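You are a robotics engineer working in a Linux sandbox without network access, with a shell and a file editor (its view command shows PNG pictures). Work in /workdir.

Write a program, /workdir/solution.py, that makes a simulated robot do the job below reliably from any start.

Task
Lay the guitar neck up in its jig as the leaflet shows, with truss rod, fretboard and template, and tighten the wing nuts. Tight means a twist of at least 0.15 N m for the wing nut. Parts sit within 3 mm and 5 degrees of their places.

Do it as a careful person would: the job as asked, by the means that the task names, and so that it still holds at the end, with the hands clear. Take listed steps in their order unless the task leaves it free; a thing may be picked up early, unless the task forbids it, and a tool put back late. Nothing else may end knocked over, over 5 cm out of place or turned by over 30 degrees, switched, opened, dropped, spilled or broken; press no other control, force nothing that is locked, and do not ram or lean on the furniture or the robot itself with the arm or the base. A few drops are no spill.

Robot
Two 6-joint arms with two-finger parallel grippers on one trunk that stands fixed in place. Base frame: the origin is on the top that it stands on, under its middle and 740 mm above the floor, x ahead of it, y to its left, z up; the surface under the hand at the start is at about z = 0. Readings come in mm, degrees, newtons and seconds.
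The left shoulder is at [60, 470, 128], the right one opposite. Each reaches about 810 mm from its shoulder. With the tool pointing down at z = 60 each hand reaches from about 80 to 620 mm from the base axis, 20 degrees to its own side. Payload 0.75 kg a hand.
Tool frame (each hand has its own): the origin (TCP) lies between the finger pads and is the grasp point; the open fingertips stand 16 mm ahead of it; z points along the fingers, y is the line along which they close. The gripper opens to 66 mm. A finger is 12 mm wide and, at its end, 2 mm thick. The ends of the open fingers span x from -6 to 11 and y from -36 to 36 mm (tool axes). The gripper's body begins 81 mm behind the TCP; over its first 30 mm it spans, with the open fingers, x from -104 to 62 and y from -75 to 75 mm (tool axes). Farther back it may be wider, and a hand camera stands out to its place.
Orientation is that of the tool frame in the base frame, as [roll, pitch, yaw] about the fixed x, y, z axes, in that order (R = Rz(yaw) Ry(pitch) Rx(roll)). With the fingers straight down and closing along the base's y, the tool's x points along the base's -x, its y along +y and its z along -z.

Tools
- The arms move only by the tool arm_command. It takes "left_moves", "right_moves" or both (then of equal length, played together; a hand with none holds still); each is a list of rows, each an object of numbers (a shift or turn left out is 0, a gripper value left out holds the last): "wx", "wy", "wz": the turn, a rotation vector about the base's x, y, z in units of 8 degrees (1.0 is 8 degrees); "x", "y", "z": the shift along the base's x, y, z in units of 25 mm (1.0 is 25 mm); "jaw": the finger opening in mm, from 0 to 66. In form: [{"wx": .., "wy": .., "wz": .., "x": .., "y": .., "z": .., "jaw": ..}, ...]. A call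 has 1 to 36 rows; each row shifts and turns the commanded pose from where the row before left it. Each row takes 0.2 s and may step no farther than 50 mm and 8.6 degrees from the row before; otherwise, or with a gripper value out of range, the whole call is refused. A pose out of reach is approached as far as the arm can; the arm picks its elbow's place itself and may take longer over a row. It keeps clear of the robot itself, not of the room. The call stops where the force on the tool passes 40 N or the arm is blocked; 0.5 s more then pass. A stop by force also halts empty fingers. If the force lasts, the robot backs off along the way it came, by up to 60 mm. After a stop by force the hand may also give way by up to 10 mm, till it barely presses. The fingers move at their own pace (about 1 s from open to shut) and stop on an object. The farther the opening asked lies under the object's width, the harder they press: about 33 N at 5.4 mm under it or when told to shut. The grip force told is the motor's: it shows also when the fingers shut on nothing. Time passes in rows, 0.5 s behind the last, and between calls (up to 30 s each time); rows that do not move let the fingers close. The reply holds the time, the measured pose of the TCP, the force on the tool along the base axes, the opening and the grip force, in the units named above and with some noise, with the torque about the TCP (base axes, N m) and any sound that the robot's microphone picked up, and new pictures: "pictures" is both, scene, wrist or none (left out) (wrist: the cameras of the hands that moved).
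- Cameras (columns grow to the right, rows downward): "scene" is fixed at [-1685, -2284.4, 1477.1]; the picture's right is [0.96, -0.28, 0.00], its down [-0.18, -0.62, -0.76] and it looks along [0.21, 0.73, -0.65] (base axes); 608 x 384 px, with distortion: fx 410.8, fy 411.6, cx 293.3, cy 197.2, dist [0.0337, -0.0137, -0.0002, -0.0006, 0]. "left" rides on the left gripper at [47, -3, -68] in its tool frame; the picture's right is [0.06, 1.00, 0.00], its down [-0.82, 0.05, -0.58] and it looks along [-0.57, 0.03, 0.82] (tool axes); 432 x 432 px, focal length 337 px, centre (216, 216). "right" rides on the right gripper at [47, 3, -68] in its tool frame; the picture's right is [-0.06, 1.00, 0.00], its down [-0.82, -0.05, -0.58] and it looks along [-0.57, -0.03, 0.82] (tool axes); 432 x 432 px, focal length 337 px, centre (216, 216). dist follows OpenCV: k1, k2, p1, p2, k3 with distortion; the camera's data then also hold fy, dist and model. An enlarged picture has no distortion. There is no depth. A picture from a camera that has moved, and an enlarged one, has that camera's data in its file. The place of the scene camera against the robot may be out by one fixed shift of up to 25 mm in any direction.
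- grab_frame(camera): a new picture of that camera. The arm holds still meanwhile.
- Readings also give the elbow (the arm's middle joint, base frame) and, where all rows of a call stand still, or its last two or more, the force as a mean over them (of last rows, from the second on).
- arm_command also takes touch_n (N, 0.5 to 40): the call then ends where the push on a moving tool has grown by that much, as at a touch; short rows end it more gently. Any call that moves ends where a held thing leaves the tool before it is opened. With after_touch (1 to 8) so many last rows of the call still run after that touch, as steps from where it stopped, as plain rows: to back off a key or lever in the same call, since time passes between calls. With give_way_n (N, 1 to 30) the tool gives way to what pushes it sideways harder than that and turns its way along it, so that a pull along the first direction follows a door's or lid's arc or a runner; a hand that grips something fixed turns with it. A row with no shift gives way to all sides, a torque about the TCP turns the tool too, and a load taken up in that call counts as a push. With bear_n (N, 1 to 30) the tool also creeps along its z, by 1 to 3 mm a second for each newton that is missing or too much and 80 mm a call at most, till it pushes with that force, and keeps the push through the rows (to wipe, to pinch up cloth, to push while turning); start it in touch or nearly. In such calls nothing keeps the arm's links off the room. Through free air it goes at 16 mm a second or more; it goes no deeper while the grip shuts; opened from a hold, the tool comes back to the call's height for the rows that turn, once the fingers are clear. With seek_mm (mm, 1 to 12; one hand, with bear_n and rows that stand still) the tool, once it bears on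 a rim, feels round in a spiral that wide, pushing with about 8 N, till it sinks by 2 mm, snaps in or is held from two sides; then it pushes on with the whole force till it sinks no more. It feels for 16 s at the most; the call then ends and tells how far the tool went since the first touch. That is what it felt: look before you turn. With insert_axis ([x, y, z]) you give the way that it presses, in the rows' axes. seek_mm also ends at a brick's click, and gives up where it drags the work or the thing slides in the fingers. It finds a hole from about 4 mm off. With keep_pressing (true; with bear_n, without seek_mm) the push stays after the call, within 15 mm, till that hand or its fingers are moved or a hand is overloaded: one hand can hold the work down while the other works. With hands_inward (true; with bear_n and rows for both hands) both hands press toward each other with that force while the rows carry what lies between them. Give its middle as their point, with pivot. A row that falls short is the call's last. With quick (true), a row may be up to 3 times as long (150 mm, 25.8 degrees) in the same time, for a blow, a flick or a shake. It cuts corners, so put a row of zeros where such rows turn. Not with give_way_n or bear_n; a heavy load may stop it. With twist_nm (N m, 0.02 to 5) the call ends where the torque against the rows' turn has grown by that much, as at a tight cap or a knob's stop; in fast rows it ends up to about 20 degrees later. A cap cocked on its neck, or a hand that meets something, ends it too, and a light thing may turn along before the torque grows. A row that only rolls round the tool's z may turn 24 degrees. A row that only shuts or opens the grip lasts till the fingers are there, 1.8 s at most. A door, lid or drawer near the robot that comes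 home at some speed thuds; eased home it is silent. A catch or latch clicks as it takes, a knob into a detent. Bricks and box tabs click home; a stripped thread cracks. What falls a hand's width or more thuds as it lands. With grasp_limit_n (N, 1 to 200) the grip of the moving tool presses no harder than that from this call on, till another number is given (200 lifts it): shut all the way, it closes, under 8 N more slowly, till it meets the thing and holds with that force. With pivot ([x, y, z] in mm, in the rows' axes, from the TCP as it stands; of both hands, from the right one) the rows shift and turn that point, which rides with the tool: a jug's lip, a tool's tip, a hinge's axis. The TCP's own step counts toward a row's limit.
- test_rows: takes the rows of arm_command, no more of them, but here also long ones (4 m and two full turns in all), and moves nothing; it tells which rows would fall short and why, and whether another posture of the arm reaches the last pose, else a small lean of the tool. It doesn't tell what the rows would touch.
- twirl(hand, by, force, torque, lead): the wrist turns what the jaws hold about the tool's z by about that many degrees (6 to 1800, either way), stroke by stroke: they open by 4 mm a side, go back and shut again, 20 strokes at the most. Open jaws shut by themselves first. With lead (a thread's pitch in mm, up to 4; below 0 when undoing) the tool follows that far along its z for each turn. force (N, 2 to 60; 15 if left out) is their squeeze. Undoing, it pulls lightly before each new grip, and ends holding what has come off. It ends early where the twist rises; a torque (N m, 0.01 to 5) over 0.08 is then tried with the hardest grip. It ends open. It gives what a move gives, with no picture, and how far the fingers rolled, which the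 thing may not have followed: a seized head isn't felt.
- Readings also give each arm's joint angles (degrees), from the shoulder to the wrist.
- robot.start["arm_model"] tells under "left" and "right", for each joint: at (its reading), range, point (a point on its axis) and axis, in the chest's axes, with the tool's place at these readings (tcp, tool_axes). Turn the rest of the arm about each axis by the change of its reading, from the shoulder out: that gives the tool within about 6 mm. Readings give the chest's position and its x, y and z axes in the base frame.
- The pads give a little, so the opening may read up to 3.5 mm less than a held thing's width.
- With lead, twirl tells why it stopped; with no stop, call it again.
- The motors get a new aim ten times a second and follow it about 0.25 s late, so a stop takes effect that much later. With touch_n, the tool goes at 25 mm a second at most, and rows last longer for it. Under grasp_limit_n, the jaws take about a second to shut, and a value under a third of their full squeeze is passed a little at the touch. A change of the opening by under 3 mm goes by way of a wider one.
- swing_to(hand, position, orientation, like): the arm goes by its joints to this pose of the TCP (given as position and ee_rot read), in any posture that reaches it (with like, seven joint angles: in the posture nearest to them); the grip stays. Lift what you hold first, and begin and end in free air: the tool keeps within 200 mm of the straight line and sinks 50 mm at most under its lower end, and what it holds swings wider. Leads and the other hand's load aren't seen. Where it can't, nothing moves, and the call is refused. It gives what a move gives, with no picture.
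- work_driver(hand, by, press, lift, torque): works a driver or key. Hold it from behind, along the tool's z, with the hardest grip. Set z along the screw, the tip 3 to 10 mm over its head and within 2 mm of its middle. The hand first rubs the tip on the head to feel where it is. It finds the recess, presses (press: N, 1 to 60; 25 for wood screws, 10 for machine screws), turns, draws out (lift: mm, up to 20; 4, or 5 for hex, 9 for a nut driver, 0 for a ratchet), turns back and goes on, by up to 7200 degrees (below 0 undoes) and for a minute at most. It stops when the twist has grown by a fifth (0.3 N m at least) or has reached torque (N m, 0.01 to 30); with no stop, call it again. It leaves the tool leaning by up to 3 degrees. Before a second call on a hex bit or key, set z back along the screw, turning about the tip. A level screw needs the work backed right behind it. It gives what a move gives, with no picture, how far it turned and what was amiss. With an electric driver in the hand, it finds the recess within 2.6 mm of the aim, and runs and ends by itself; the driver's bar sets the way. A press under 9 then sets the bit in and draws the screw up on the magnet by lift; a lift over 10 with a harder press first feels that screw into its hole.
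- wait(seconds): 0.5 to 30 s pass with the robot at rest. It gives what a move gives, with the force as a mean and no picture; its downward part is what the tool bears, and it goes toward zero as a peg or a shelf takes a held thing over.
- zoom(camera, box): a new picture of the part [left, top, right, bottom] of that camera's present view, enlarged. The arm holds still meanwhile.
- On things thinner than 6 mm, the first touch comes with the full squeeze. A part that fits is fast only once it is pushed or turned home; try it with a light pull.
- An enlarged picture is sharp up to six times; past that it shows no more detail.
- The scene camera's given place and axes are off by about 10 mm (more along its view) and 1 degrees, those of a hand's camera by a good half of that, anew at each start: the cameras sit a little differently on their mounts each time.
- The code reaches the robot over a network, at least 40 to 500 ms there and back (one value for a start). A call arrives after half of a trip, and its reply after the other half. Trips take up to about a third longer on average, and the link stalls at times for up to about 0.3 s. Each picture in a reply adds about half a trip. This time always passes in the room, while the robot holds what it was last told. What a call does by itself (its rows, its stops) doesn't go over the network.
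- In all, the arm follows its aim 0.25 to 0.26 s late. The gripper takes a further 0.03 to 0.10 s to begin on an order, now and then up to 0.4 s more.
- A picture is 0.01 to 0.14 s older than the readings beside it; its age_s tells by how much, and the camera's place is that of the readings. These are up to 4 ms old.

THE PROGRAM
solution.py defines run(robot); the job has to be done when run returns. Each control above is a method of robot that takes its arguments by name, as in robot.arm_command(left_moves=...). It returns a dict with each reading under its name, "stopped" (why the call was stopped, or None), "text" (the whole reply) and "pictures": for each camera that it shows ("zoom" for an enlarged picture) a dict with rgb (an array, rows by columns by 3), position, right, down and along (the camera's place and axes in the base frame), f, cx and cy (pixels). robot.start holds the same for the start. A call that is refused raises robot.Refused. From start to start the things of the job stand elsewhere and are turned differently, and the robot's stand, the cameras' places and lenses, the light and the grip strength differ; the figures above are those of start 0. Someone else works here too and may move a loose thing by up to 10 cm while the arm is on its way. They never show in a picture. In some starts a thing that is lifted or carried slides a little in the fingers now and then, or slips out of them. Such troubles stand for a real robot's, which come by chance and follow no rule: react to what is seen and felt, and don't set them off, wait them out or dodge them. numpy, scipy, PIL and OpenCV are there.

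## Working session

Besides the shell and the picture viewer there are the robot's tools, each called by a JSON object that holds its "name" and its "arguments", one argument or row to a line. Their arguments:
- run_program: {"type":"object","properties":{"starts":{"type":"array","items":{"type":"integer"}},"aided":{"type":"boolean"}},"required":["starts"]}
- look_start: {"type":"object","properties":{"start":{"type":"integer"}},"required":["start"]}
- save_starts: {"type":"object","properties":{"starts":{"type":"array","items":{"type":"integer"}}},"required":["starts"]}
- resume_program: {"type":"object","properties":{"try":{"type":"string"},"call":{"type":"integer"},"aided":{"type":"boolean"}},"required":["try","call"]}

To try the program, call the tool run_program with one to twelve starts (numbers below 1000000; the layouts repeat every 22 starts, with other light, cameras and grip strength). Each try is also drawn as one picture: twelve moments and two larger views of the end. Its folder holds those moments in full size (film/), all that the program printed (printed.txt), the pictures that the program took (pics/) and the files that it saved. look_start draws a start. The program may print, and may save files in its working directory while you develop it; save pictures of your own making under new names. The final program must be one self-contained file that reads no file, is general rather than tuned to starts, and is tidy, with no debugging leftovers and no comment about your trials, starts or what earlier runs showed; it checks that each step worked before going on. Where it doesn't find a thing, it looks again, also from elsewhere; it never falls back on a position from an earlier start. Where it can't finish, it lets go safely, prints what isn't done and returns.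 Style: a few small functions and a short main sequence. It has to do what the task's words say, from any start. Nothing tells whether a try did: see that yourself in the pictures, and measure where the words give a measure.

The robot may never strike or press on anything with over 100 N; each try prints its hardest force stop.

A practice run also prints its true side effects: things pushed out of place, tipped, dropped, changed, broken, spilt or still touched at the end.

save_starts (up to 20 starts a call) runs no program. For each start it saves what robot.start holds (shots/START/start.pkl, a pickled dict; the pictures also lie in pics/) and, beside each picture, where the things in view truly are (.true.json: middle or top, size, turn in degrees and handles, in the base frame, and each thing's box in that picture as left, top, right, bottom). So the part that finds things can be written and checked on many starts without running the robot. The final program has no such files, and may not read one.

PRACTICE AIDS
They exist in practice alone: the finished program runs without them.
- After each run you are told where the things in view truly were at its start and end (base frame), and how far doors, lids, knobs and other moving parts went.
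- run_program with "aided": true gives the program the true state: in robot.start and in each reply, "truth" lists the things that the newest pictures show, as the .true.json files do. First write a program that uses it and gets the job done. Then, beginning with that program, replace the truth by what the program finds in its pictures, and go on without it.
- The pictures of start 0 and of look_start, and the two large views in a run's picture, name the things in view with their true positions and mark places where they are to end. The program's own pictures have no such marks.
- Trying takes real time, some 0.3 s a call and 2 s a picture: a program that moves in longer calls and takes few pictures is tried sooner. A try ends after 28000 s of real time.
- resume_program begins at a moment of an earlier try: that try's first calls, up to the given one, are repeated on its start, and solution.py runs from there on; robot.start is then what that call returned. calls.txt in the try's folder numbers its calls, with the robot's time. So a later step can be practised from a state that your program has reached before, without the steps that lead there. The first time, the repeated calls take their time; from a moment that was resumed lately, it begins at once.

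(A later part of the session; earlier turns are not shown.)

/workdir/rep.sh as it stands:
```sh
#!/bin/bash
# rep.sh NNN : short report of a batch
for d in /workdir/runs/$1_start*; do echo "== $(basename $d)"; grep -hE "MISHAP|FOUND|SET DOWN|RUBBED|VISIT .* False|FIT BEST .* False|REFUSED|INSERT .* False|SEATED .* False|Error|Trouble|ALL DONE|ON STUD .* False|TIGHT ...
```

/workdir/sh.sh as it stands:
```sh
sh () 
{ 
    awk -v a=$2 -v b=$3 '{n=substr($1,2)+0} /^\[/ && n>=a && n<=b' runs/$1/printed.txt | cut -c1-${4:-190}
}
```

```bash
cd /workdir; ./rep.sh 032
```

```text
== 032_start57
[58 89s] INSERT neck False [-1.25  3.21 14.99  0.65 -0.32 -0.13]
[88 129s] MISHAP Slipped slips from the fingers in arrive < <genexpr> < send < glide < shift < lift < take < fetch < pick_for < put_in < fit_rod
[89 130s] MISHAP Slipped slips from the fingers in arrive < <genexpr> < send < set_jaw < free_hand
[100 146s] FOUND AGAIN rod (471.7,339.6,14.0 yaw -90.48 tilt 0.37) TRUE rod [476.0, 343.0, 17.0] yaw -91.0 tilt 0 z [12.0, 21.0]
[160 230s] SET DOWN pin 0 (199.2,0.6,0.0 yaw -0.01 tilt 0.00)
[343 483s] INSERT bar 1 False [ 1.34  1.59 24.74  0.62 -0.04  0.  ]
[510 810s] SET DOWN nut 0 (199.1,1.4,0.0 yaw 90.35 tilt 0.00)
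[545 861s] INSERT nut 0 False [ 0.83  1.5   6.14 -0.16 -0.07  0.07]
[599 980s] MISHAP Mishap is not where it was in make_sure < fetch < pick_for
[627 1009s] VISIT nut 3 False
[652 1049s] FOUND AGAIN nut 3 (92.3,602.8,0.0 yaw 33.79 tilt 0.00) TRUE nut 3 [94.0, 605.0, 9.0] yaw -146.0 tilt 0 z [0.0, 18.0]
[662 1060s] MISHAP Mishap is not where it was in make_sure < take < fetch < pick_for
[675 1073s] VISIT nut 3 False
[720 1139s] VISIT nut 3 False
[766 1206s] VISIT nut 3 False
    raise Trouble(f'{part} is lost')
<run_path>.Trouble: nut 3 is lost
== 032_start58
[123 183s] SET DOWN pin 0 (200.0,0.6,0.0 yaw -0.01 tilt 0.00)
[231 330s] INSERT board False [ 2.11  1.85 20.27  0.67 -0.89  0.17]
[316 449s] SET DOWN bar 1 (198.4,1.3,0.0 yaw -150.29 tilt 0.00)
[385 548s] INSERT bar 0 False [ 2.32  1.51 27.74  0.29  0.23 -0.19]
[777 1290s] ALL DONE
== 032_start59
[118 198s] SET DOWN pin 0 (214.4,-0.1,0.0 yaw 0.02 tilt 0.00)
[256 422s] INSERT template False [-0.51 -0.42  9.69 -0.06  0.44  0.17]
[291 491s] SET DOWN bar 1 (215.4,1.0,0.0 yaw -0.28 tilt 0.00)
[360 606s] INSERT bar 0 False [-0.61  0.21  4.02  0.29  0.27 -0.3 ]
[598 1100s] INSERT nut 0 False [ 0.27  0.02  9.21 -0.03 -0.19 -0.11]
[606 1127s] INSERT nut 0 False [-0.86  0.44  8.86  0.11 -0.06  0.25]
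[615 1140s] INSERT nut 0 False [ 0.39  0.17  9.12  0.22 -0.32  0.14]
[799 1555s] ALL DONE
== 032_start60
[110 160s] SET DOWN pin 0 (213.6,-0.4,0.0 yaw -0.04 tilt 0.00)
[187 265s] MISHAP Mishap tips in the fingers in lower_into < put_in
[199 284s] SET DOWN board (528.1,252.0,12.0 yaw -89.54 tilt 0.00)
[205 289s] FOUND AGAIN board (527.6,250.1,12.9 yaw -89.36 tilt 0.09) TRUE board [524.0, 250.0, 15.0] yaw -90.0 tilt 0 z [12.0, 18.0]
[261 371s] MISHAP Slipped slips from the fingers in arrive < <genexpr> < send < glide < shift < rise < travel < bring < lower_into < put_in
[262 372s] MISHAP Slipped slips from the fingers in arrive < <genexpr> < send < set_jaw < free_hand
[271 382s] FOUND AGAIN template (505.9,-288.2,13.3 yaw -128.20 tilt 0.61) TRUE template [500.0, -288.0, 15.0] yaw -128.0 tilt 0 z [12.0, 18.0]
[316 449s] SET DOWN bar 0 (214.9,1.0,0.0 yaw -150.44 tilt 0.00)
[361 512s] REFUSED swing_to it found no way there; nothing moved
[440 666s] MISHAP Mishap is not where it was in make_sure < take < fetch < pick_for
[451 678s] FOUND AGAIN nut 2 (211.9,293.6,0.0 yaw 54.68 tilt 0.00) TRUE nut 2 [210.0, 294.0, 9.0] yaw 54.0 tilt 0 z [0.0, 18.0]
[603 971s] SET DOWN nut 0 (215.3,2.0,0.0 yaw -29.70 tilt 0.00)
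[788 1337s] ALL DONE
== 032_start61
[84 127s] INSERT neck False [-0.96  0.65  3.82  0.22  0.28  0.04]
[174 264s] SET DOWN pin 0 (214.1,-1.9,0.0 yaw -0.02 tilt 0.00)
[525 815s] SET DOWN nut 2 (214.3,-1.4,0.0 yaw -149.83 tilt 0.00)
[623 985s] INSERT nut 3 False [ 1.1   0.31  5.52  0.02 -0.37 -0.04]
[769 1271s] ALL DONE
== 032_start62
[105 151s] SET DOWN pin 0 (169.2,58.9,0.0 yaw -150.08 tilt 0.00)
[469 724s] SET DOWN nut 3 (197.7,0.1,0.0 yaw 0.13 tilt 0.00)
[504 773s] INSERT nut 3 False [-0.87  1.69  5.56  0.34  0.48 -0.09]
[752 1256s] ALL DONE
== 032_start63
[117 174s] SET DOWN pin 0 (168.1,0.6,0.0 yaw 0.15 tilt 0.00)
[267 391s] SET DOWN bar 1 (169.5,2.3,0.0 yaw -0.13 tilt 0.00)
[488 782s] SET DOWN nut 0 (169.3,0.4,0.0 yaw -119.73 tilt 0.00)
[754 1313s] ALL DONE
== 032_start64
[149 238s] SET DOWN pin 0 (167.0,-0.1,0.0 yaw -0.17 tilt 0.00)
[302 468s] INSERT template False [-1.47 -0.12  9.62  0.38  0.28 -0.18]
[347 552s] SET DOWN bar 0 (170.1,0.8,0.0 yaw 59.86 tilt 0.00)
[575 965s] SET DOWN nut 0 (168.3,0.5,0.0 yaw -0.24 tilt 0.00)
[679 1160s] SET DOWN nut 3 (165.2,-0.1,0.0 yaw -150.39 tilt 0.00)
[844 1499s] ALL DONE
== 032_start65
[59 92s] INSERT neck False [-0.02 -0.13  4.27  0.2   0.27 -0.03]
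[90 149s] MISHAP Slipped slips from the fingers in arrive < <genexpr> < send < glide < shift < lift < take < fetch < pick_for < put_in < fit_rod
[91 150s] MISHAP Slipped slips from the fingers in arrive < <genexpr> < send < set_jaw < free_hand
[104 171s] FOUND AGAIN rod (454.1,64.7,13.0 yaw -90.67 tilt 0.48) TRUE rod [456.0, 59.0, 17.0] yaw -92.0 tilt 0 z [12.0, 21.0]
[169 266s] SET DOWN pin 0 (200.0,0.3,0.0 yaw -0.07 tilt 0.00)
[310 471s] INSERT template False [-0.86  0.33  9.18  0.12  0.26 -0.08]
[332 514s] MISHAP Mishap is not where it was in make_sure < take < fetch < pick_for < put_in
[341 524s] FOUND AGAIN bar 0 (515.4,-197.8,-0.7 yaw 90.91 tilt 0.54) TRUE bar 0 [513.0, -205.0, 8.0] yaw -90.0 tilt 0 z [0.0, 16.0]
[360 557s] SET DOWN bar 0 (199.0,0.5,0.0 yaw -150.24 tilt 0.00)
[571 940s] REFUSED swing_to it found no way there; nothing moved
[580 958s] SET DOWN nut 3 (201.2,1.3,0.0 yaw -119.44 tilt 0.00)
[665 1119s] SET DOWN nut 0 (198.0,1.7,0.0 yaw 30.19 tilt 0.00)
[827 1440s] ALL DONE
== 032_start67
[114 192s] SET DOWN pin 0 (200.3,-0.5,0.0 yaw -0.01 tilt 0.00)
[316 524s] MISHAP Mishap is not where it was in make_sure < take < fetch < pick_for
[327 540s] FOUND AGAIN nut 3 (444.3,544.0,0.0 yaw -12.68 tilt 0.00) TRUE nut 3 [450.0, 543.0, 9.0] yaw -12.0 tilt 0 z [0.0, 18.0]
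[518 964s] MISHAP Slipped slips from the fingers in arrive < swing < travel < bring < put_down < pick_for
[519 966s] MISHAP Slipped slips from the fingers in arrive < <genexpr> < send < set_jaw < free_hand
[548 1013s] VISIT nut 1 False
[575 1062s] FOUND AGAIN nut 1 (154.1,158.4,6.9 yaw -100.29 tilt 90.00) TRUE nut 1 [148.0, 161.0, 7.0] yaw -101.0 tilt 90 z [-5.0, 19.0]
[588 1087s] MISHAP Slipped slips from the fingers in arrive < swing < travel < bring < put_down < pick_for
[589 1088s] MISHAP Slipped slips from the fingers in arrive < <genexpr> < send < set_jaw < free_hand
[613 1127s] VISIT nut 1 False
[656 1200s] VISIT nut 1 False
[700 1280s] VISIT nut 1 False
    raise Trouble(f'{part} is lost')
<run_path>.Trouble: nut 1 is lost
== 032_start68
[100 156s] INSERT rod False [-0.8   1.03  9.93 -0.09  0.17  0.04]
[121 186s] INSERT rod False [ 0.92 -2.26  9.82  0.05 -0.04  0.11]
[142 217s] INSERT rod False [-0.11 -0.02 11.09  0.26 -0.28  0.04]
[164 249s] INSERT rod False [ 0.77  0.53 11.33 -0.15 -0.09 -0.1 ]
[165 251s] MISHAP Mishap does not go in in lower_into < put_in < fit_rod
[177 270s] SET DOWN rod (458.0,136.6,12.0 yaw -90.48 tilt 0.00)
[188 289s] FOUND AGAIN rod (459.9,139.9,11.5 yaw -90.35 tilt 0.21) TRUE rod [462.0, 144.0, 17.0] yaw -90.0 tilt 0 z [12.0, 21.0]
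[220 335s] INSERT rod False [ 0.71  0.59 10.63  0.35 -0.3   0.1 ]
[251 380s] SEATED rod False [-2.49  0.45  5.11 -0.52  1.36  0.01]
[262 403s] RUBBED
[269 411s] SEATED rod False [-2.28  0.47  4.59  0.23  1.47  0.25]
[269 411s] MISHAP Mishap does not lie right in fit_rod
[279 428s] FOUND AGAIN rod (364.3,64.2,36.1 yaw -90.17 tilt 1.61) TRUE rod [368.0, 67.0, 39.0] yaw -90.0 tilt 1 z [30.0, 49.0]
[285 436s] SEATED rod False [ 0.01  0.64  4.    0.08  0.93 -0.22]
[295 453s] FOUND AGAIN rod (364.3,63.8,35.9 yaw -90.16 tilt 1.60) TRUE rod [368.0, 67.0, 39.0] yaw -90.0 tilt 1 z [30.0, 49.0]
[330 506s] INSERT rod False [ 0.46  0.9  10.08  0.16 -0.09 -0.02]
[351 536s] INSERT rod False [ 0.18  0.19 11.57  0.15 -0.01  0.17]
[372 567s] INSERT rod False [ 0.02  0.62 10.97  0.17 -0.27  0.09]
[393 597s] INSERT rod False [-0.91  1.07 11.45  0.1  -0.35 -0.13]
[394 599s] MISHAP Mishap does not go in in lower_into < put_in < fit_rod
[406 619s] SET DOWN rod (458.0,137.1,12.0 yaw -90.28 tilt 0.00)
[417 637s] FOUND AGAIN rod (460.0,139.6,12.3 yaw -90.16 tilt 0.21) TRUE rod [463.0, 144.0, 17.0] yaw -90.0 tilt 0 z [12.0, 21.0]
[443 673s] INSERT rod False [ 0.45  0.36 10.78  0.27  0.09 -0.1 ]
[456 690s] INSERT rod False [ 0.36 -0.55 11.17  0.07 -0.11  0.01]
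[477 720s] INSERT rod False [ 0.52 -0.47 11.45  0.02 -0.02  0.09]
[509 767s] SEATED rod False [-0.63  0.29  4.92 -0.21  1.43  0.05]
[520 789s] RUBBED
[527 798s] SEATED rod False [0. 0. 0. 0. 0. 0.]
[527 798s] MISHAP Mishap does not lie right in fit_rod
[537 815s] FOUND AGAIN rod (364.4,65.5,36.4 yaw -90.16 tilt 1.56) TRUE rod [368.0, 68.0, 39.0] yaw -90.0 tilt 1 z [30.0, 49.0]
[543 823s] SEATED rod False [-0.06  0.66  3.46  0.14  0.96 -0.25]
[553 840s] FOUND AGAIN rod (364.4,65.6,36.0 yaw -90.17 tilt 1.52) TRUE rod [368.0, 68.0, 39.0] yaw -90.0 tilt 1 z [30.0, 49.0]
[582 881s] INSERT rod False [ 0.75  0.86  9.95  0.05 -0.45 -0.02]
[603 911s] INSERT rod False [-0.77  1.21 11.65  0.03 -0.29  0.09]
[615 926s] INSERT rod False [ 0.96  0.46 12.56  0.26 -0.34  0.01]
[625 937s] INSERT rod False [ 0.32  0.45 11.77  0.36 -0.46  0.29]
[626 939s] MISHAP Mishap does not go in in lower_into < put_in < fit_rod
[638 958s] SET DOWN rod (456.6,137.4,12.0 yaw -90.44 tilt 0.00)
[649 976s] FOUND AGAIN rod (459.1,141.4,12.1 yaw -90.40 tilt 0.10) TRUE rod [462.0, 144.0, 17.0] yaw -90.0 tilt 0 z [12.0, 21.0]
[682 1025s] INSERT rod False [ 1.21  0.38 10.45 -0.09 -0.07 -0.25]
[713 1070s] SEATED rod False [-0.56  0.16  4.96 -0.32  1.37 -0.01]
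[722 1090s] RUBBED
[729 1098s] SEATED rod False [ 0.    0.39  4.15  0.08  1.02 -0.13]
[729 1098s] MISHAP Mishap does not lie right in fit_rod
[739 1115s] FOUND AGAIN rod (364.3,65.4,36.1 yaw -90.12 tilt 1.58) TRUE rod [368.0, 68.0, 39.0] yaw -90.0 tilt 1 z [30.0, 49.0]
[745 1123s] SEATED rod False [-0.02  0.41  4.15  0.08  1.04 -0.12]
[755 1140s] FOUND AGAIN rod (364.3,65.5,36.2 yaw -90.12 tilt 1.58) TRUE rod [368.0, 68.0, 39.0] yaw -90.0 tilt 1 z [30.0, 49.0]
[788 1187s] INSERT rod False [-0.7   0.49 10.6   0.11 -0.16  0.01]
[819 1232s] SEATED rod False [-0.51  0.33  5.2  -0.14  1.22  0.01]
[829 1252s] RUBBED
[836 1261s] SEATED rod False [-0.01  0.41  4.17  0.08  1.06 -0.13]
[836 1261s] MISHAP Mishap does not lie right in fit_rod
    raise Trouble(f'{part} {mishap}') from None
<run_path>.Trouble: rod does not lie right
== 032_start69
[119 223s] SET DOWN pin 0 (199.0,0.3,0.0 yaw -0.35 tilt 0.00)
[234 432s] MISHAP Slipped slips from the fingers in arrive < <genexpr> < send < settle < _settle < come_over < line_up < lower_into < put_in
[243 446s] SEATED board False [0. 0. 0. 0. 0. 0.]
[243 446s] MISHAP Mishap does not lie right in fit_in
[250 459s] FOUND AGAIN board (393.9,221.2,13.9 yaw -92.08 tilt 9.24) TRUE board [382.0, 164.0, 54.0] yaw -92.0 tilt 21 z [38.0, 70.0]
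[250 459s] MISHAP Mishap is out of reach in pick_for < put_in
[256 471s] FOUND AGAIN board (377.1,165.4,51.0 yaw -92.16 tilt 17.65) TRUE board [382.0, 164.0, 54.0] yaw -92.0 tilt 21 z [38.0, 70.0]
[309 566s] MISHAP Slipped slips from the fingers in arrive < <genexpr> < send < glide < shift < lift < take < fetch < pick_for < put_in
[310 568s] MISHAP Slipped slips from the fingers in arrive < <genexpr> < send < set_jaw < free_hand
[319 581s] FOUND AGAIN template (552.7,-279.1,13.0 yaw -75.52 tilt 0.38) TRUE template [554.0, -280.0, 15.0] yaw -75.0 tilt 0 z [12.0, 18.0]
[422 775s] INSERT bar 0 False [-1.76  0.27 26.81  0.76  0.37  0.4 ]
[610 1182s] SET DOWN nut 3 (199.4,-3.4,0.0 yaw 90.40 tilt 0.00)
[611 1182s] MISHAP Mishap does not stay where it is put in pick_for
[620 1197s] FOUND AGAIN nut 3 (199.8,-3.7,0.0 yaw -91.36 tilt 0.00) TRUE nut 3 [202.0, -4.0, 9.0] yaw 87.0 tilt 0 z [0.0, 18.0]
[719 1410s] SET DOWN nut 2 (199.1,1.6,0.0 yaw -29.86 tilt 0.00)
[887 1811s] ALL DONE
```

```bash
cd /workdir; . ./sh.sh; sh 032_start68 56 125 200 | grep -v "^.*lift" | head -60
```

```text
[56 90s] settle right [ 0.27  1.27 -0.88  0.11 -0.02 -0.16] lag [-0.22  0.75  0.73 -0.25  0.04 -0.34]
[56 90s] TRIES neck 0.6,1.2,-1.6 -1.3,0.5,0.7 0.2,-0.5,0.7 0.3,-1.1,-1.0 0.3,-1.3,0.8 0.2,0.8,-1.6 0.7,0.3,-0.4 0.7,1.4,0.2 -0.2,0.3,0.8 -0.1,-0.2,0.8 -0.3,-1.0,0.2 0.3,1.3,-0.9
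[57 92s] lower 8.8 tool [364.74 -66.48  41.04] give [ 0.54 -0.12 -0.08 -0.08  0.01  0.01] F [1.0, 0.2, -2.4] M [-0.16, 0.03, 0.05] w 50.9
[58 94s] lower 6.7 tool [364.44 -66.47  36.13] give [ 0.31 -0.03  1.68 -0.08  0.01  0.01] F [1.6, 0.1, 3.1] M [-0.14, -0.14, -0.01] w 50.9
[58 94s] INSERT neck True [ 0.68 -0.01 -0.59 -0.03 -0.11  0.09]
[59 95s] jaw 66 tool [364.95 -65.38  35.88] give [ 0.8   1.07  1.52  0.22 -0.2  -0.  ] F [2.1, 1.0, 1.2] M [-0.08, 0.02, 0.06] w 65.8
[63 101s] look right jig:0.92 neck:0.91 rod:0.93 board:0.67 bar 0:1.00
[63 101s]     TRUE neck [368.0, -38.0, 31.0] yaw -90.0 tilt 0 z [18.0, 44.0] est (364.4,-41.0,18.2 yaw -90.49 tilt 0.08)
[63 101s] found at neck [ 0.37 -0.1   0.39  0.05 -0.05  0.02]
[63 101s] SEATED neck True [ 0.26  0.04  0.03  0.03 -0.    0.04]
[63 101s] CHECKPOINT neck cpu 11
[63 101s] plan rod (457.3,138.1,12.0 yaw -90.56 tilt 0.00) ('left', 5.8, '(1.0,0.0,21.0 yaw 0.00 tilt 0.00)', '(365.3,53.3,29.8 yaw -90.47 tilt 0.04)')
[66 104s] look left jig:0.44 neck:0.90 rod:0.98 board:0.92 template:1.00 bar 0:0.92 bar 1:1.00
[66 104s]     TRUE rod [459.0, 142.0, 17.0] yaw -90.0 tilt 0 z [12.0, 21.0] est (456.7,138.5,12.0 yaw -90.49 tilt 0.00)
[67 107s] jaw 24 tool [453.47 137.53 142.9 ] give [-3.18  0.83 -7.72  0.48  0.69  0.58] F [-4.3, 4.3, -1.2] M [0.08, 0.07, 0.08] w 23.8
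[69 108s] look left jig:0.81 neck:1.00 rod:1.00 board:1.00 bar 0:1.00
[69 108s]     TRUE rod [459.0, 142.0, 17.0] yaw -90.0 tilt 0 z [12.0, 21.0] est (456.9,138.4,12.0 yaw -90.49 tilt 0.00)
[73 116s] settle left [-0.77  0.31 -1.07 -0.18 -0.04  0.14] lag [-0.35  0.39  0.07 -0.19  0.09 -0.35]
[74 117s] lower 10.2 tool [456.42 137.61  32.53] give [-0.77  0.26 -0.2   0.11  0.02 -0.08] F [1.2, -0.3, 2.7] M [0.12, 0.03, -0.09] w 23.8
[74 117s] close in True [-0.28  0.45 -0.47 -0.03 -0.19 -0.12]
[75 119s] jaw 0 tool [455.83 137.81  30.23] give [-1.35  0.45 -2.51  0.22  0.32  0.02] F [0.8, 0.5, 4.7] M [0.2, 0.08, -0.06] w 5.4
[76 121s] TAKEN rod
[77 121s] look left jig:0.88 neck:1.00 rod:1.00 board:1.00 rod in hand moved [ 0.03 -0.02 -1.09 -0.04  1.04 -0.18]
[77 121s]     TRUE rod [460.0, 142.0, 56.0] yaw -90.0 tilt 1 z [49.0, 62.0] est (457.6,141.0,50.6 yaw -90.35 tilt 1.80)
[79 124s] look left jig:1.00 neck:1.00 rod:1.00 rod in hand moved [-0.04 -0.03 -0.89 -0.   -0.36  0.04]
[79 124s]     TRUE rod [368.0, 56.0, 123.0] yaw -90.0 tilt 1 z [117.0, 129.0] est (364.7,56.1,119.3 yaw -90.32 tilt 0.88)
[81 127s] look left jig:1.00 neck:1.00 rod:1.00 rod in hand moved [-0.02 -0.14 -1.49  0.02 -0.01  0.  ]
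[81 127s]     TRUE rod [369.0, 57.0, 65.0] yaw -90.0 tilt 1 z [58.0, 71.0] est (366.0,57.3,61.8 yaw -90.25 tilt 0.39)
[83 129s] relook right jig:0.89 neck:0.82 board:0.36 template:1.00 bar 0:1.00 bar 1:1.00 rod in hand moved [-0.03  0.    0.    0.   -0.    0.  ]
[84 129s] look right jig:0.78 neck:0.86 rod:1.00 board:1.00 bar 0:1.00 rod in hand moved [-2.81 -0.03  1.87  0.05 -0.39 -0.02]
[85 132s] settle left [ 0.96 -0.79  3.3  -0.28 -0.01 -0.21] lag [-0.25  0.48  0.55 -0.35 -0.25  0.  ]
[86 132s] look left jig:0.83 neck:1.00 rod:1.00 rod in hand moved [-0.05  0.03 -0.19  0.06 -0.02  0.06]
[86 132s]     TRUE rod [369.0, 60.0, 47.0] yaw -90.0 tilt 0 z [42.0, 52.0] est (366.5,56.5,43.0 yaw -90.14 tilt 0.24)
[87 132s] look right jig:0.79 neck:0.77 rod:1.00 bar 0:1.00 rod in hand moved [ 0.06  0.   -0.14  0.09 -0.09  0.03]
[99 154s] settle left [-0.84 -1.04  0.45 -0.27 -0.08  0.06] lag [-0.16  0.45  0.59 -0.2  -0.24 -0.09]
[99 154s] TRIES rod 0.6,-0.7,0.6 -0.0,2.1,0.2 -0.7,0.9,-0.9 -0.6,-1.2,-0.1 0.4,-1.3,-0.2 2.2,-0.5,0.6 1.8,-0.2,-0.2 1.2,1.7,0.6 0.3,0.6,-0.2 1.1,0.4,0.2 -2.4,0.4,-0.1 -0.8,-1.0,0.2
[100 156s] lower 7.5 tool [366.16  56.13  58.44] give [0.81 0.4  4.83 0.09 0.06 0.06] F [1.9, -1.1, 11.4] M [0.26, 0.14, -0.03] w 5.4
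[100 156s] INSERT rod False [-0.8   1.03  9.93 -0.09  0.17  0.04]
[102 158s] look left jig:0.73 neck:1.00 rod:1.00 rod in hand moved [-0.07 -0.01 -0.99 -0.09  0.67  0.01]
[102 158s]     TRUE rod [371.0, 58.0, 66.0] yaw -90.0 tilt 1 z [60.0, 72.0] est (368.3,55.4,62.9 yaw -90.42 tilt 1.17)
[104 159s] relook right jig:0.97 neck:1.00 board:0.38 template:1.00 bar 0:1.00 bar 1:1.00 rod in hand moved [-0.02  0.    0.02  0.    0.    0.  ]
[105 159s] look right jig:0.78 neck:0.78 rod:1.00 board:1.00 bar 0:1.00 rod in hand moved [-1.    0.02 -1.24 -0.   -0.7  -0.01]
[106 162s] settle left [-0.87 -0.31 -0.95  0.15  0.13  0.15] lag [-0.26  0.29  0.65 -0.2  -0.35 -0.32]
[107 162s] look left jig:0.74 neck:1.00 rod:1.00 rod in hand moved [-0.07 -0.05 -0.17 -0.   -0.02  0.04]
[107 162s]     TRUE rod [371.0, 60.0, 49.0] yaw -90.0 tilt 0 z [44.0, 54.0] est (368.4,56.0,47.2 yaw -90.48 tilt 0.28)
[108 162s] look right jig:0.91 neck:0.82 rod:1.00 bar 0:1.00 rod in hand moved [-0.27 -0.01  0.4  -0.12  0.21  0.02]
[120 184s] settle left [ 2.5  -0.01  0.47 -0.06  0.05 -0.1 ] lag [-0.13  0.27  0.75 -0.26 -0.32 -0.04]
[120 184s] TRIES rod -0.2,0.5,-0.7 0.3,-1.7,-0.0 3.2,-0.3,0.8 -2.7,0.8,0.8 -0.2,0.4,0.7 -1.2,1.0,-0.4 -0.4,1.4,-1.1 1.1,-0.6,-0.4 -0.3,0.7,0.8 0.4,-0.8,0.0 -0.3,-0.5,-0.7 2.5,-0.0,-0.4
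[121 186s] lower 7.5 tool [362.96  55.98  56.28] give [-1.55 -0.94  4.69 -0.06 -0.03  0.07] F [-1.4, 2.3, 9.8] M [0.37, 0.05, 0.03] w 5.4
[121 186s] INSERT rod False [ 0.92 -2.26  9.82  0.05 -0.04  0.11]
[123 188s] look left jig:0.68 neck:1.00 rod:0.97 rod in hand moved [ 0.01  0.02 -0.59 -0.1   1.58  0.04]
[123 188s]     TRUE rod [368.0, 59.0, 64.0] yaw -90.0 tilt 1 z [55.0, 72.0] est (365.1,54.4,62.0 yaw -90.31 tilt 2.01)
[125 190s] relook right jig:0.89 neck:0.72 board:0.06 template:1.00 bar 0:1.00 bar 1:1.00 rod in hand moved [0.   0.   0.03 0.   0.01 0.  ]
```

```bash
cd /workdir; for r in runs/032_start*; do echo $r $(grep -E "TRUE rod" $r/printed.txt | tail -1 | cut -c1-100) $(grep -E "TRUE neck" $r/printed.txt | tail -1 | sed 's/.*TRUE//' | cut -c1-40); done; grep -h TRIES runs/032_start6[0-3]/printed.txt | sed 's/.*TRIES//' | cut -c1-170 | head -60
```

```text
runs/032_start57 [139 199s] TRUE rod [368.0, 256.0, 34.0] yaw -90.0 tilt 0 z [30.0, 39.0] est (363.3,252.4,29.1 y neck [368.0, 162.0, 31.0] yaw -90.0 til
runs/032_start58 [104 155s] TRUE rod [368.0, 156.0, 34.0] yaw -90.0 tilt 0 z [30.0, 39.0] est (365.4,158.0,31.2 y neck [369.0, 62.0, 31.0] yaw -90.0 tilt
runs/032_start59 [97 161s] TRUE rod [368.0, 106.0, 34.0] yaw -90.0 tilt 0 z [30.0, 39.0] est (370.4,106.9,30.3 ya neck [368.0, 12.0, 31.0] yaw -90.0 tilt
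runs/032_start60 [90 130s] TRUE rod [368.0, 157.0, 34.0] yaw -90.0 tilt 0 z [30.0, 39.0] est (371.4,156.2,30.6 ya neck [368.0, 62.0, 31.0] yaw -90.0 tilt
runs/032_start61 [152 231s] TRUE rod [368.0, 57.0, 34.0] yaw -90.0 tilt 0 z [30.0, 39.0] est (370.5,57.6,30.9 yaw neck [368.0, -37.0, 31.0] yaw -90.0 til
runs/032_start62 [85 122s] TRUE rod [368.0, 56.0, 34.0] yaw -90.0 tilt 0 z [30.0, 39.0] est (366.4,58.8,30.8 yaw neck [368.0, -38.0, 31.0] yaw -90.0 til
runs/032_start63 [97 142s] TRUE rod [317.0, 56.0, 34.0] yaw -90.0 tilt 0 z [30.0, 39.0] est (321.5,54.7,30.2 yaw neck [318.0, -37.0, 31.0] yaw -90.0 til
runs/032_start64 [129 204s] TRUE rod [318.0, 6.0, 34.0] yaw -90.0 tilt 0 z [30.0, 39.0] est (325.0,11.7,30.8 yaw neck [318.0, -87.0, 31.0] yaw -90.0 til
runs/032_start65 [146 230s] TRUE rod [368.0, 5.0, 34.0] yaw -90.0 tilt 0 z [30.0, 39.0] est (366.1,10.5,29.5 yaw neck [368.0, -88.0, 31.0] yaw -90.0 til
runs/032_start67 [93 156s] TRUE rod [367.0, 205.0, 34.0] yaw -90.0 tilt 0 z [30.0, 39.0] est (363.2,207.6,29.6 ya neck [368.0, 113.0, 31.0] yaw -90.0 til
runs/032_start68 [836 1261s] TRUE rod [368.0, 66.0, 39.0] yaw -90.0 tilt 1 z [30.0, 49.0] est (365.0,54.6,34.3 ya neck [368.0, -38.0, 31.0] yaw -90.0 til
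runs/032_start69 [100 185s] TRUE rod [368.0, 156.0, 34.0] yaw -90.0 tilt 0 z [30.0, 39.0] est (365.0,157.1,30.7 y neck [368.0, 63.0, 31.0] yaw -90.0 tilt
 neck 0.6,0.3,0.3 -0.2,-0.2,1.3 -0.5,0.1,0.1 0.2,-0.2,-0.3
 rod 1.0,0.5,-0.2 -0.8,-0.2,0.6 0.4,-0.4,0.6 -0.1,-0.4,-0.2 0.3,-0.2,-0.2
 pin 0 0.0,0.3,0.0
 pin 1 0.2,0.3,-0.0
 board 0.3,-0.2,-0.5 -0.2,-0.0,1.0 -0.3,-0.2,0.3 -1.2,-0.1,-0.1 0.3,0.4,-0.1 -0.4,0.3,-0.1 0.0,0.3,-0.5 0.5,0.3,-0.1 0.7,-0.6,0.6 -0.0,-0.5,-0.0 -0.0,-0.4,-0.4 -0.7,0.2,-
 template 0.1,-0.5,-0.0 0.2,0.3,-0.0
 bar 0 -0.3,0.3,0.1
 bar 1 0.1,-0.2,-0.1
 nut 1 0.4,-0.1,0.0
 nut 2 -0.7,0.0,0.0 1.2,-1.2,-0.0 0.1,-0.3,0.0
 nut 3 -0.2,-0.9,-0.0 -0.9,0.3,-0.0 -0.9,-0.0,0.0 0.9,0.0,0.0 0.7,0.2,0.0 0.6,0.6,-0.0 0.5,0.6,0.0 -0.8,0.6,-0.0 0.5,0.0,0.0 0.3,-0.2,0.0
 nut 0 -0.5,0.1,0.0 -0.2,0.1,-0.0
 neck 0.8,0.3,-0.2 -0.3,-1.4,-0.3 0.9,1.1,0.4 -1.6,0.6,0.9 0.9,-1.5,-0.3 0.6,0.1,-0.3 0.2,-0.6,0.3 -0.6,1.0,0.3 0.2,0.8,-0.3 -1.4,-1.0,0.9 0.1,-1.4,-0.9 -0.8,-0.4,-0.3
 neck 0.1,0.9,1.3 -1.2,-0.6,0.1 1.0,-0.3,-2.2 0.8,0.2,-0.4 0.8,0.4,-1.0 1.0,-1.2,0.1 -1.0,0.9,1.3 -0.4,-0.1,-0.4 -0.6,1.6,0.2 0.9,-0.8,0.1 -0.6,-0.1,0.1 0.2,-0.4,1.3
 rod 1.0,0.4,0.0 -0.4,0.3,-0.3 -0.9,1.1,0.8 -0.0,-0.2,0.5 0.1,-0.4,0.1 -0.5,-1.1,0.5 0.4,-1.0,0.2 0.0,-0.0,0.2
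 pin 0 0.0,-0.1,0.0
 pin 1 -1.3,0.3,0.0 -0.3,0.4,0.0 1.2,0.6,0.0 0.3,-0.4,0.0 0.7,-0.3,-0.0 -0.4,0.4,-0.0 0.7,-0.6,0.0 1.4,-0.1,0.0 0.9,-1.0,-0.0 -1.2,0.2,-0.0 -1.5,0.7,0.0 -0.2,1.5,0.0
 board 0.4,1.3,-0.7 -1.1,-0.8,0.7 -0.7,-0.1,-0.2 0.6,0.4,-0.5 1.2,0.1,1.1 1.9,1.2,-1.1 -0.8,-0.4,0.2 -1.1,-0.9,0.1 -0.9,-1.6,-0.0 0.6,0.8,0.2 -0.6,-0.8,-0.1 0.1,-0.2,0.2
 template -0.6,-0.3,-0.0 0.6,-0.0,-0.0 0.1,-0.5,0.3 -0.3,-0.2,-0.2
 bar 1 0.2,0.6,-0.0 -0.7,0.1,0.0 0.7,-0.3,0.1 0.2,0.3,-0.1
 bar 0 -0.7,0.2,0.0 -0.2,0.1,0.0
 nut 1 0.2,-0.3,0.0
 nut 0 0.8,-0.4,-0.0 0.3,0.1,0.0
 nut 2 2.4,0.2,-0.0 -1.7,-2.1,0.0 -2.0,0.1,0.0 -0.1,0.6,0.0 -0.4,0.2,0.0
 nut 3 -0.1,-1.9,0.0 -1.1,1.1,-0.0 -1.0,0.6,-0.0 -1.6,-1.1,0.0 -0.4,-0.4,-0.0 -1.1,-0.3,-0.0 0.6,0.5,-0.0 0.8,-1.3,0.0 0.7,0.3,0.0 -0.3,-0.1,0.0
 nut 3 0.5,0.7,-0.0 0.1,1.0,0.0 -0.2,-0.1,0.0
 neck -0.0,-0.1,-0.1
 rod -0.3,0.0,0.3
 pin 0 0.8,0.9,0.0 -1.0,-1.4,-0.0 0.9,0.2,-0.0 0.6,-0.7,-0.0 0.5,-0.3,0.0 -0.4,0.3,0.0 0.6,-1.0,-0.0 -0.3,0.3,-0.0
 pin 1 -1.5,0.2,-0.0 1.0,0.1,0.0 -0.3,0.3,0.0
 board -1.1,-1.5,0.0 1.2,0.7,1.1 -0.6,0.2,-0.6 0.5,-0.7,0.1 0.3,-0.1,1.1 -0.5,1.3,-0.2 -0.2,1.0,-0.2 -0.8,1.4,0.3 0.7,-0.2,0.4 0.5,-0.3,-1.1 -0.7,0.5,-0.7 0.6,0.5,0.4
 template 0.9,0.0,-0.2 -0.8,-0.6,-0.3 -1.0,-0.7,0.1 0.5,0.0,0.1 0.5,0.6,-0.0 0.4,0.9,-0.0 0.1,1.6,-0.0 -0.2,-0.7,-0.0 0.6,0.5,0.1 -0.1,-0.1,-0.0
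 bar 0 -0.2,-0.1,-0.0
 bar 1 0.6,1.8,-0.0 -0.1,-2.3,0.0 0.2,-0.6,0.1 0.9,-0.4,-0.1 -0.4,0.7,0.0 0.7,0.2,0.1 0.5,0.5,-0.2 -0.2,0.3,0.0
 nut 0 -1.4,0.5,-0.0 0.3,-0.1,-0.0
 nut 1 -0.6,-1.9,0.0 1.6,-0.0,0.0 -0.6,0.0,-0.0 0.1,1.5,-0.0 0.3,-0.1,0.0
 nut 3 0.3,-0.6,0.0 1.5,0.6,0.0 -1.0,0.4,-0.0 0.9,-0.6,0.0 -0.1,1.2,-0.0 -0.8,0.9,-0.0 -1.0,1.3,0.0 0.4,2.0,0.0 0.5,-0.6,-0.0 -0.0,0.7,0.0 -0.8,-0.9,-0.0 -1.6,0.4,-0.0
 nut 3 0.3,0.6,-0.0 -1.6,-0.7,-0.0 1.3,0.0,0.0 0.9,1.1,-0.0 0.8,-0.9,0.0 1.3,-0.3,0.0 -0.5,-0.6,0.0 -0.0,-0.4,0.0
 nut 2 0.4,-0.3,-0.0 0.2,-0.0,0.0
 neck 0.5,1.1,-1.0 -0.4,0.3,0.0 0.8,0.1,1.2 -1.1,0.7,-0.4 1.0,0.3,-0.4 -0.2,-1.5,-1.1 -0.1,0.2,-0.5 -0.5,-0.2,-0.5 0.4,-0.6,1.3 0.6,-0.0,1.3 0.7,1.8,-0.2 0.3,-0.3,-1.0
 rod -0.1,-0.1,1.5 0.6,0.7,-0.4 -0.4,-0.4,-0.4 -0.2,-0.6,-0.4 0.8,-0.5,-0.0 -0.1,0.0,-0.4
 pin 0 -0.0,1.2,-0.0 -0.8,-0.7,-0.0 0.6,1.1,0.0 -0.4,-0.2,0.0
 pin 1 -0.7,0.5,0.0 0.8,0.1,0.0 0.1,-0.5,-0.0 -0.2,0.2,0.0
 board -0.3,0.8,0.2 -0.2,-0.3,0.2
 template -0.4,-0.2,-0.0
 bar 1 0.3,0.6,0.0 -0.5,-1.5,-0.1 0.0,-0.2,0.1
 bar 0 -2.5,-0.2,-0.1 1.9,-0.9,-0.0 -0.1,0.5,0.1 -0.4,0.7,0.3 1.1,0.5,-0.1 1.1,-0.6,-0.0 0.6,-0.7,0.1 1.7,-0.6,-0.1 -0.4,0.3,0.1 -0.8,0.1,-0.1 -1.1,0.3,0.0 -0.6,-0.4,-0.1
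 nut 2 -0.9,1.2,0.0 2.1,-0.2,0.0 -0.9,0.4,-0.0 -0.5,-0.5,-0.0 1.1,-0.5,-0.0 -0.4,-0.9,0.0 0.1,0.3,0.0
 nut 1 -0.4,-0.6,-0.0 1.0,0.6,-0.0 0.0,0.2,0.0
 nut 0 -0.8,-1.0,-0.0 0.3,0.9,-0.0 0.4,-0.1,-0.0
 nut 3 -1.7,-0.3,-0.0 0.9,-0.6,0.0 0.4,-0.6,0.0 -1.8,0.5,-0.0 1.6,0.9,-0.0 0.6,0.7,-0.0 -0.3,0.7,-0.0 0.4,0.3,-0.0 0.0,0.6,0.0 1.5,-0.7,-0.0 -0.8,-0.4,0.0 1.0,0.9,0.0
```

```bash
cd /workdir; . ./sh.sh; sh 032_start68 188 262 200 | grep -vE "lift|TRIES|relook" | head -60
```

```text
[188 289s] FIT BEST rod True [0]
[188 289s] FOUND AGAIN rod (459.9,139.9,11.5 yaw -90.35 tilt 0.21) TRUE rod [462.0, 144.0, 17.0] yaw -90.0 tilt 0 z [12.0, 21.0] est (459.9,139.9,11.5 yaw -90.35 tilt 0.21)
[188 289s] plan rod (459.9,139.9,11.5 yaw -90.35 tilt 0.21) ('left', 5.8, '(1.0,0.0,21.0 yaw 0.00 tilt 0.00)', '(364.7,53.5,29.8 yaw -90.38 tilt 0.10)')
[190 291s] look left jig:0.39 neck:0.97 rod:0.81 board:0.92 template:0.72 bar 0:1.00 bar 1:1.00
[190 291s]     TRUE rod [462.0, 144.0, 17.0] yaw -90.0 tilt 0 z [12.0, 21.0] est (459.5,139.8,12.3 yaw -90.37 tilt 0.21)
[191 293s] jaw 24 tool [457.97 139.19 146.21] give [-1.42  1.08 -4.1   0.49  0.38  0.14] F [-7.2, 6.7, -2.4] M [-0.03, 0.03, -0.06] w 24.7
[193 295s] look left jig:0.73 rod:0.99 board:0.97 bar 0:1.00
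[193 295s]     TRUE rod [462.0, 144.0, 17.0] yaw -90.0 tilt 0 z [12.0, 21.0] est (459.7,140.1,12.9 yaw -90.38 tilt 0.34)
[195 299s] settle left [ 0.64  0.22 -0.67 -0.35 -0.05 -0.03] lag [-0.27  0.34  0.1  -0.2   0.23 -0.24]
[196 300s] lower 9.8 tool [459.06 138.2   33.56] give [-0.26 -0.73 -0.52  0.11  0.02  0.02] F [1.8, -1.2, 2.4] M [0.07, 0.07, -0.08] w 24.7
[196 300s] close in True [ 0.68  0.69 -0.34 -0.05 -0.36  0.04]
[197 302s] jaw 0 tool [458.97 138.11  33.26] give [-0.36 -0.83 -0.82  0.11  0.02  0.12] F [2.2, -0.8, 5.0] M [0.0, 0.1, -0.02] w 5.6
[198 304s] TAKEN rod
[199 304s] look left jig:0.72 neck:0.91 rod:1.00 board:0.94 rod in hand moved [ 0.31 -0.09 -0.84 -0.07  0.13  0.01]
[199 304s]     TRUE rod [463.0, 144.0, 55.0] yaw -90.0 tilt 1 z [48.0, 61.0] est (460.8,143.0,52.0 yaw -90.20 tilt 1.19)
[201 308s] look left jig:1.00 neck:1.00 rod:0.98 rod in hand moved [ 0.12 -0.06 -0.81 -0.01  0.76 -0.08]
[201 308s]     TRUE rod [370.0, 56.0, 119.0] yaw -90.0 tilt 1 z [112.0, 126.0] est (366.7,56.5,117.3 yaw -90.44 tilt 2.16)
[203 310s] look left jig:1.00 neck:1.00 rod:1.00 rod in hand moved [ 0.37 -0.33 -2.73  0.19  0.92 -0.04]
[203 310s]     TRUE rod [368.0, 57.0, 57.0] yaw -90.0 tilt 1 z [50.0, 63.0] est (364.1,57.5,57.3 yaw -90.37 tilt 1.81)
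[206 312s] look right jig:0.67 neck:0.78 rod:1.00 board:1.00 bar 0:1.00 rod in hand moved [-3.69 -0.11  3.52  0.18 -1.73 -0.03]
[207 315s] settle left [ 0.41 -0.46  4.33 -0.29 -0.23  0.01] lag [-0.27  0.71  0.29 -0.18  0.04 -0.25]
[208 315s] look left jig:0.76 neck:1.00 rod:1.00 rod in hand moved [ 0.    0.29  0.39 -0.02 -0.1   0.1 ]
[208 315s]     TRUE rod [370.0, 59.0, 46.0] yaw -90.0 tilt 0 z [40.0, 51.0] est (366.6,56.4,42.2 yaw -90.38 tilt 0.18)
[209 315s] look right jig:0.74 neck:0.86 rod:1.00 bar 0:1.00 rod in hand moved [-0.16 -0.04  0.28  0.01 -0.09 -0.01]
[219 334s] settle left [ 0.08 -0.4  -1.05  0.01  0.15  0.01] lag [-0.19  0.6   0.35 -0.32 -0.06 -0.14]
[220 335s] lower 9.1 tool [365.34  54.08  61.  ] give [ 0.46 -0.76  6.61 -0.31 -0.3   0.1 ] F [0.9, -0.3, 11.9] M [0.24, 0.15, -0.03] w 5.6
[220 335s] INSERT rod False [ 0.71  0.59 10.63  0.35 -0.3   0.1 ]
[222 337s] look left jig:0.80 neck:1.00 rod:1.00 rod in hand moved [-0.    0.11 -0.92 -0.1   1.   -0.01]
[222 337s]     TRUE rod [371.0, 58.0, 67.0] yaw -90.0 tilt 0 z [60.0, 73.0] est (367.1,55.0,63.9 yaw -90.15 tilt 1.07)
[225 339s] look right jig:0.90 neck:0.83 rod:1.00 board:1.00 bar 0:1.00 rod in hand moved [-0.67  0.01 -0.6  -0.   -0.63 -0.01]
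[226 342s] settle left [ 0.67  0.38 -2.34  0.21  0.01 -0.12] lag [-0.15  0.32  0.37 -0.2   0.02  0.  ]
[227 342s] look left jig:0.75 neck:1.00 rod:0.98 rod in hand moved [-0.05 -0.02 -0.22 -0.05  0.01  0.03]
[227 342s]     TRUE rod [369.0, 59.0, 51.0] yaw -90.0 tilt 0 z [45.0, 57.0] est (366.2,55.3,49.3 yaw -90.20 tilt 0.34)
[228 342s] look right jig:0.71 neck:0.82 rod:1.00 bar 0:1.00 rod in hand moved [ 0.32 -0.18  1.06  0.01  0.08  0.02]
[240 364s] settle left [ 0.65 -0.56 -0.33  0.14  0.16  0.22] lag [-0.15  0.44  0.54 -0.25 -0.22 -0.06]
[241 366s] lower 8.3 tool [363.04  55.6   56.4 ] give [-1.82  0.12  2.15  0.31  0.28 -0.15] F [2.3, -4.1, 10.4] M [0.25, 0.15, 0.0] w 5.6
[241 366s] INSERT rod True [-0.45 -2.11  6.73 -0.23  0.27 -0.22]
[242 368s] jaw 24 tool [362.04  55.2   56.41] give [-2.83 -0.28  2.15  0.32  0.48 -0.16] F [0.1, -0.3, 0.2] M [0.06, 0.09, 0.04] w 24.6
[247 375s] look left jig:0.70 neck:0.73 rod:0.20 board:0.80 template:0.58 bar 0:0.75 bar 1:0.92
[247 375s] look left jig:0.70 neck:0.73 rod:1.00 board:0.80 template:0.58 bar 0:0.75 bar 1:0.92
[247 375s]     TRUE rod [369.0, 60.0, 39.0] yaw -90.0 tilt 1 z [30.0, 49.0] est (365.8,54.2,33.6 yaw -90.45 tilt 1.30)
[249 378s] look left jig:0.82 neck:1.00 rod:1.00 board:0.93 template:1.00 bar 0:1.00 bar 1:1.00
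[249 378s]     TRUE rod [369.0, 60.0, 39.0] yaw -90.0 tilt 1 z [30.0, 49.0] est (365.2,55.3,34.0 yaw -90.40 tilt 1.59)
[251 380s] look left jig:0.52 neck:0.96 rod:1.00 board:0.84 template:0.11 bar 0:0.59 bar 1:0.71
[251 380s]     TRUE rod [369.0, 60.0, 39.0] yaw -90.0 tilt 1 z [30.0, 49.0] est (365.0,56.3,35.2 yaw -90.37 tilt 1.45)
[251 380s] SEATED rod False [-2.49  0.45  5.11 -0.52  1.36  0.01]
[252 383s] jaw 0 tool [252.02 210.1  204.72] give [-1.66 -1.3  -0.33  0.21  0.44 -0.3 ] F [1.6, -2.6, 2.3] M [0.03, 0.03, -0.07] w 0.3
[258 394s] settle left [-0.66  1.51  1.69 -0.03 -0.17 -0.04] lag [-0.23  0.51  0.19 -0.2  -0.12 -0.31]
[259 395s] lower 11.0 tool [365.16  53.95  59.93] give [-0.24 -0.27  2.97  0.02  0.1  -0.07] F [3.8, -3.3, 9.5] M [0.17, 0.09, -0.04] w 0.3
[262 403s] jaw 66 tool [360.64  64.21 105.43] give [ -5.55   1.56 -16.61   1.48   1.45   0.02] F [-0.1, -0.7, -2.5] M [-0.02, -0.03, 0.02] w 66.0
[262 403s] RUBBED
```

```bash
cd /workdir; cat lk.py | head -20; python3 lk.py 032_start68 83,84,86,87,104,105,107,108 4 480
```

```text
import sys,cv2,glob,numpy as np
# lk.py run first last [columns] [size]
run=sys.argv[1];fs=sorted(glob.glob(f'/workdir/runs/{run}/*.jpg' if '/' in run else f'/workdir/runs/{run}/looks/*.jpg'))
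if ',' in sys.argv[2]: want=set(map(int,sys.argv[2].strip(',').split(',')));fs=[f for f in fs if int(f[-8:-4]) in want];a=sys.argv[3:]
else: fs=[f for f in fs if int(sys.argv[2])<=int(f[-8:-4])<=int(sys.argv[3])];a=sys.argv[4:]
c=int(a[0]) if a else 4;z=int(a[1]) if len(a)>1 else 480
ims=[cv2.resize(cv2.imread(f),(z,z),interpolation=cv2.INTER_AREA) for f in fs]
while len(ims)%c: ims.append(ims[0]*0)
cv2.imwrite('/workdir/pics/a.png',np.vstack([np.hstack(ims[i:i+c]) for i in range(0,len(ims),c)]))
```

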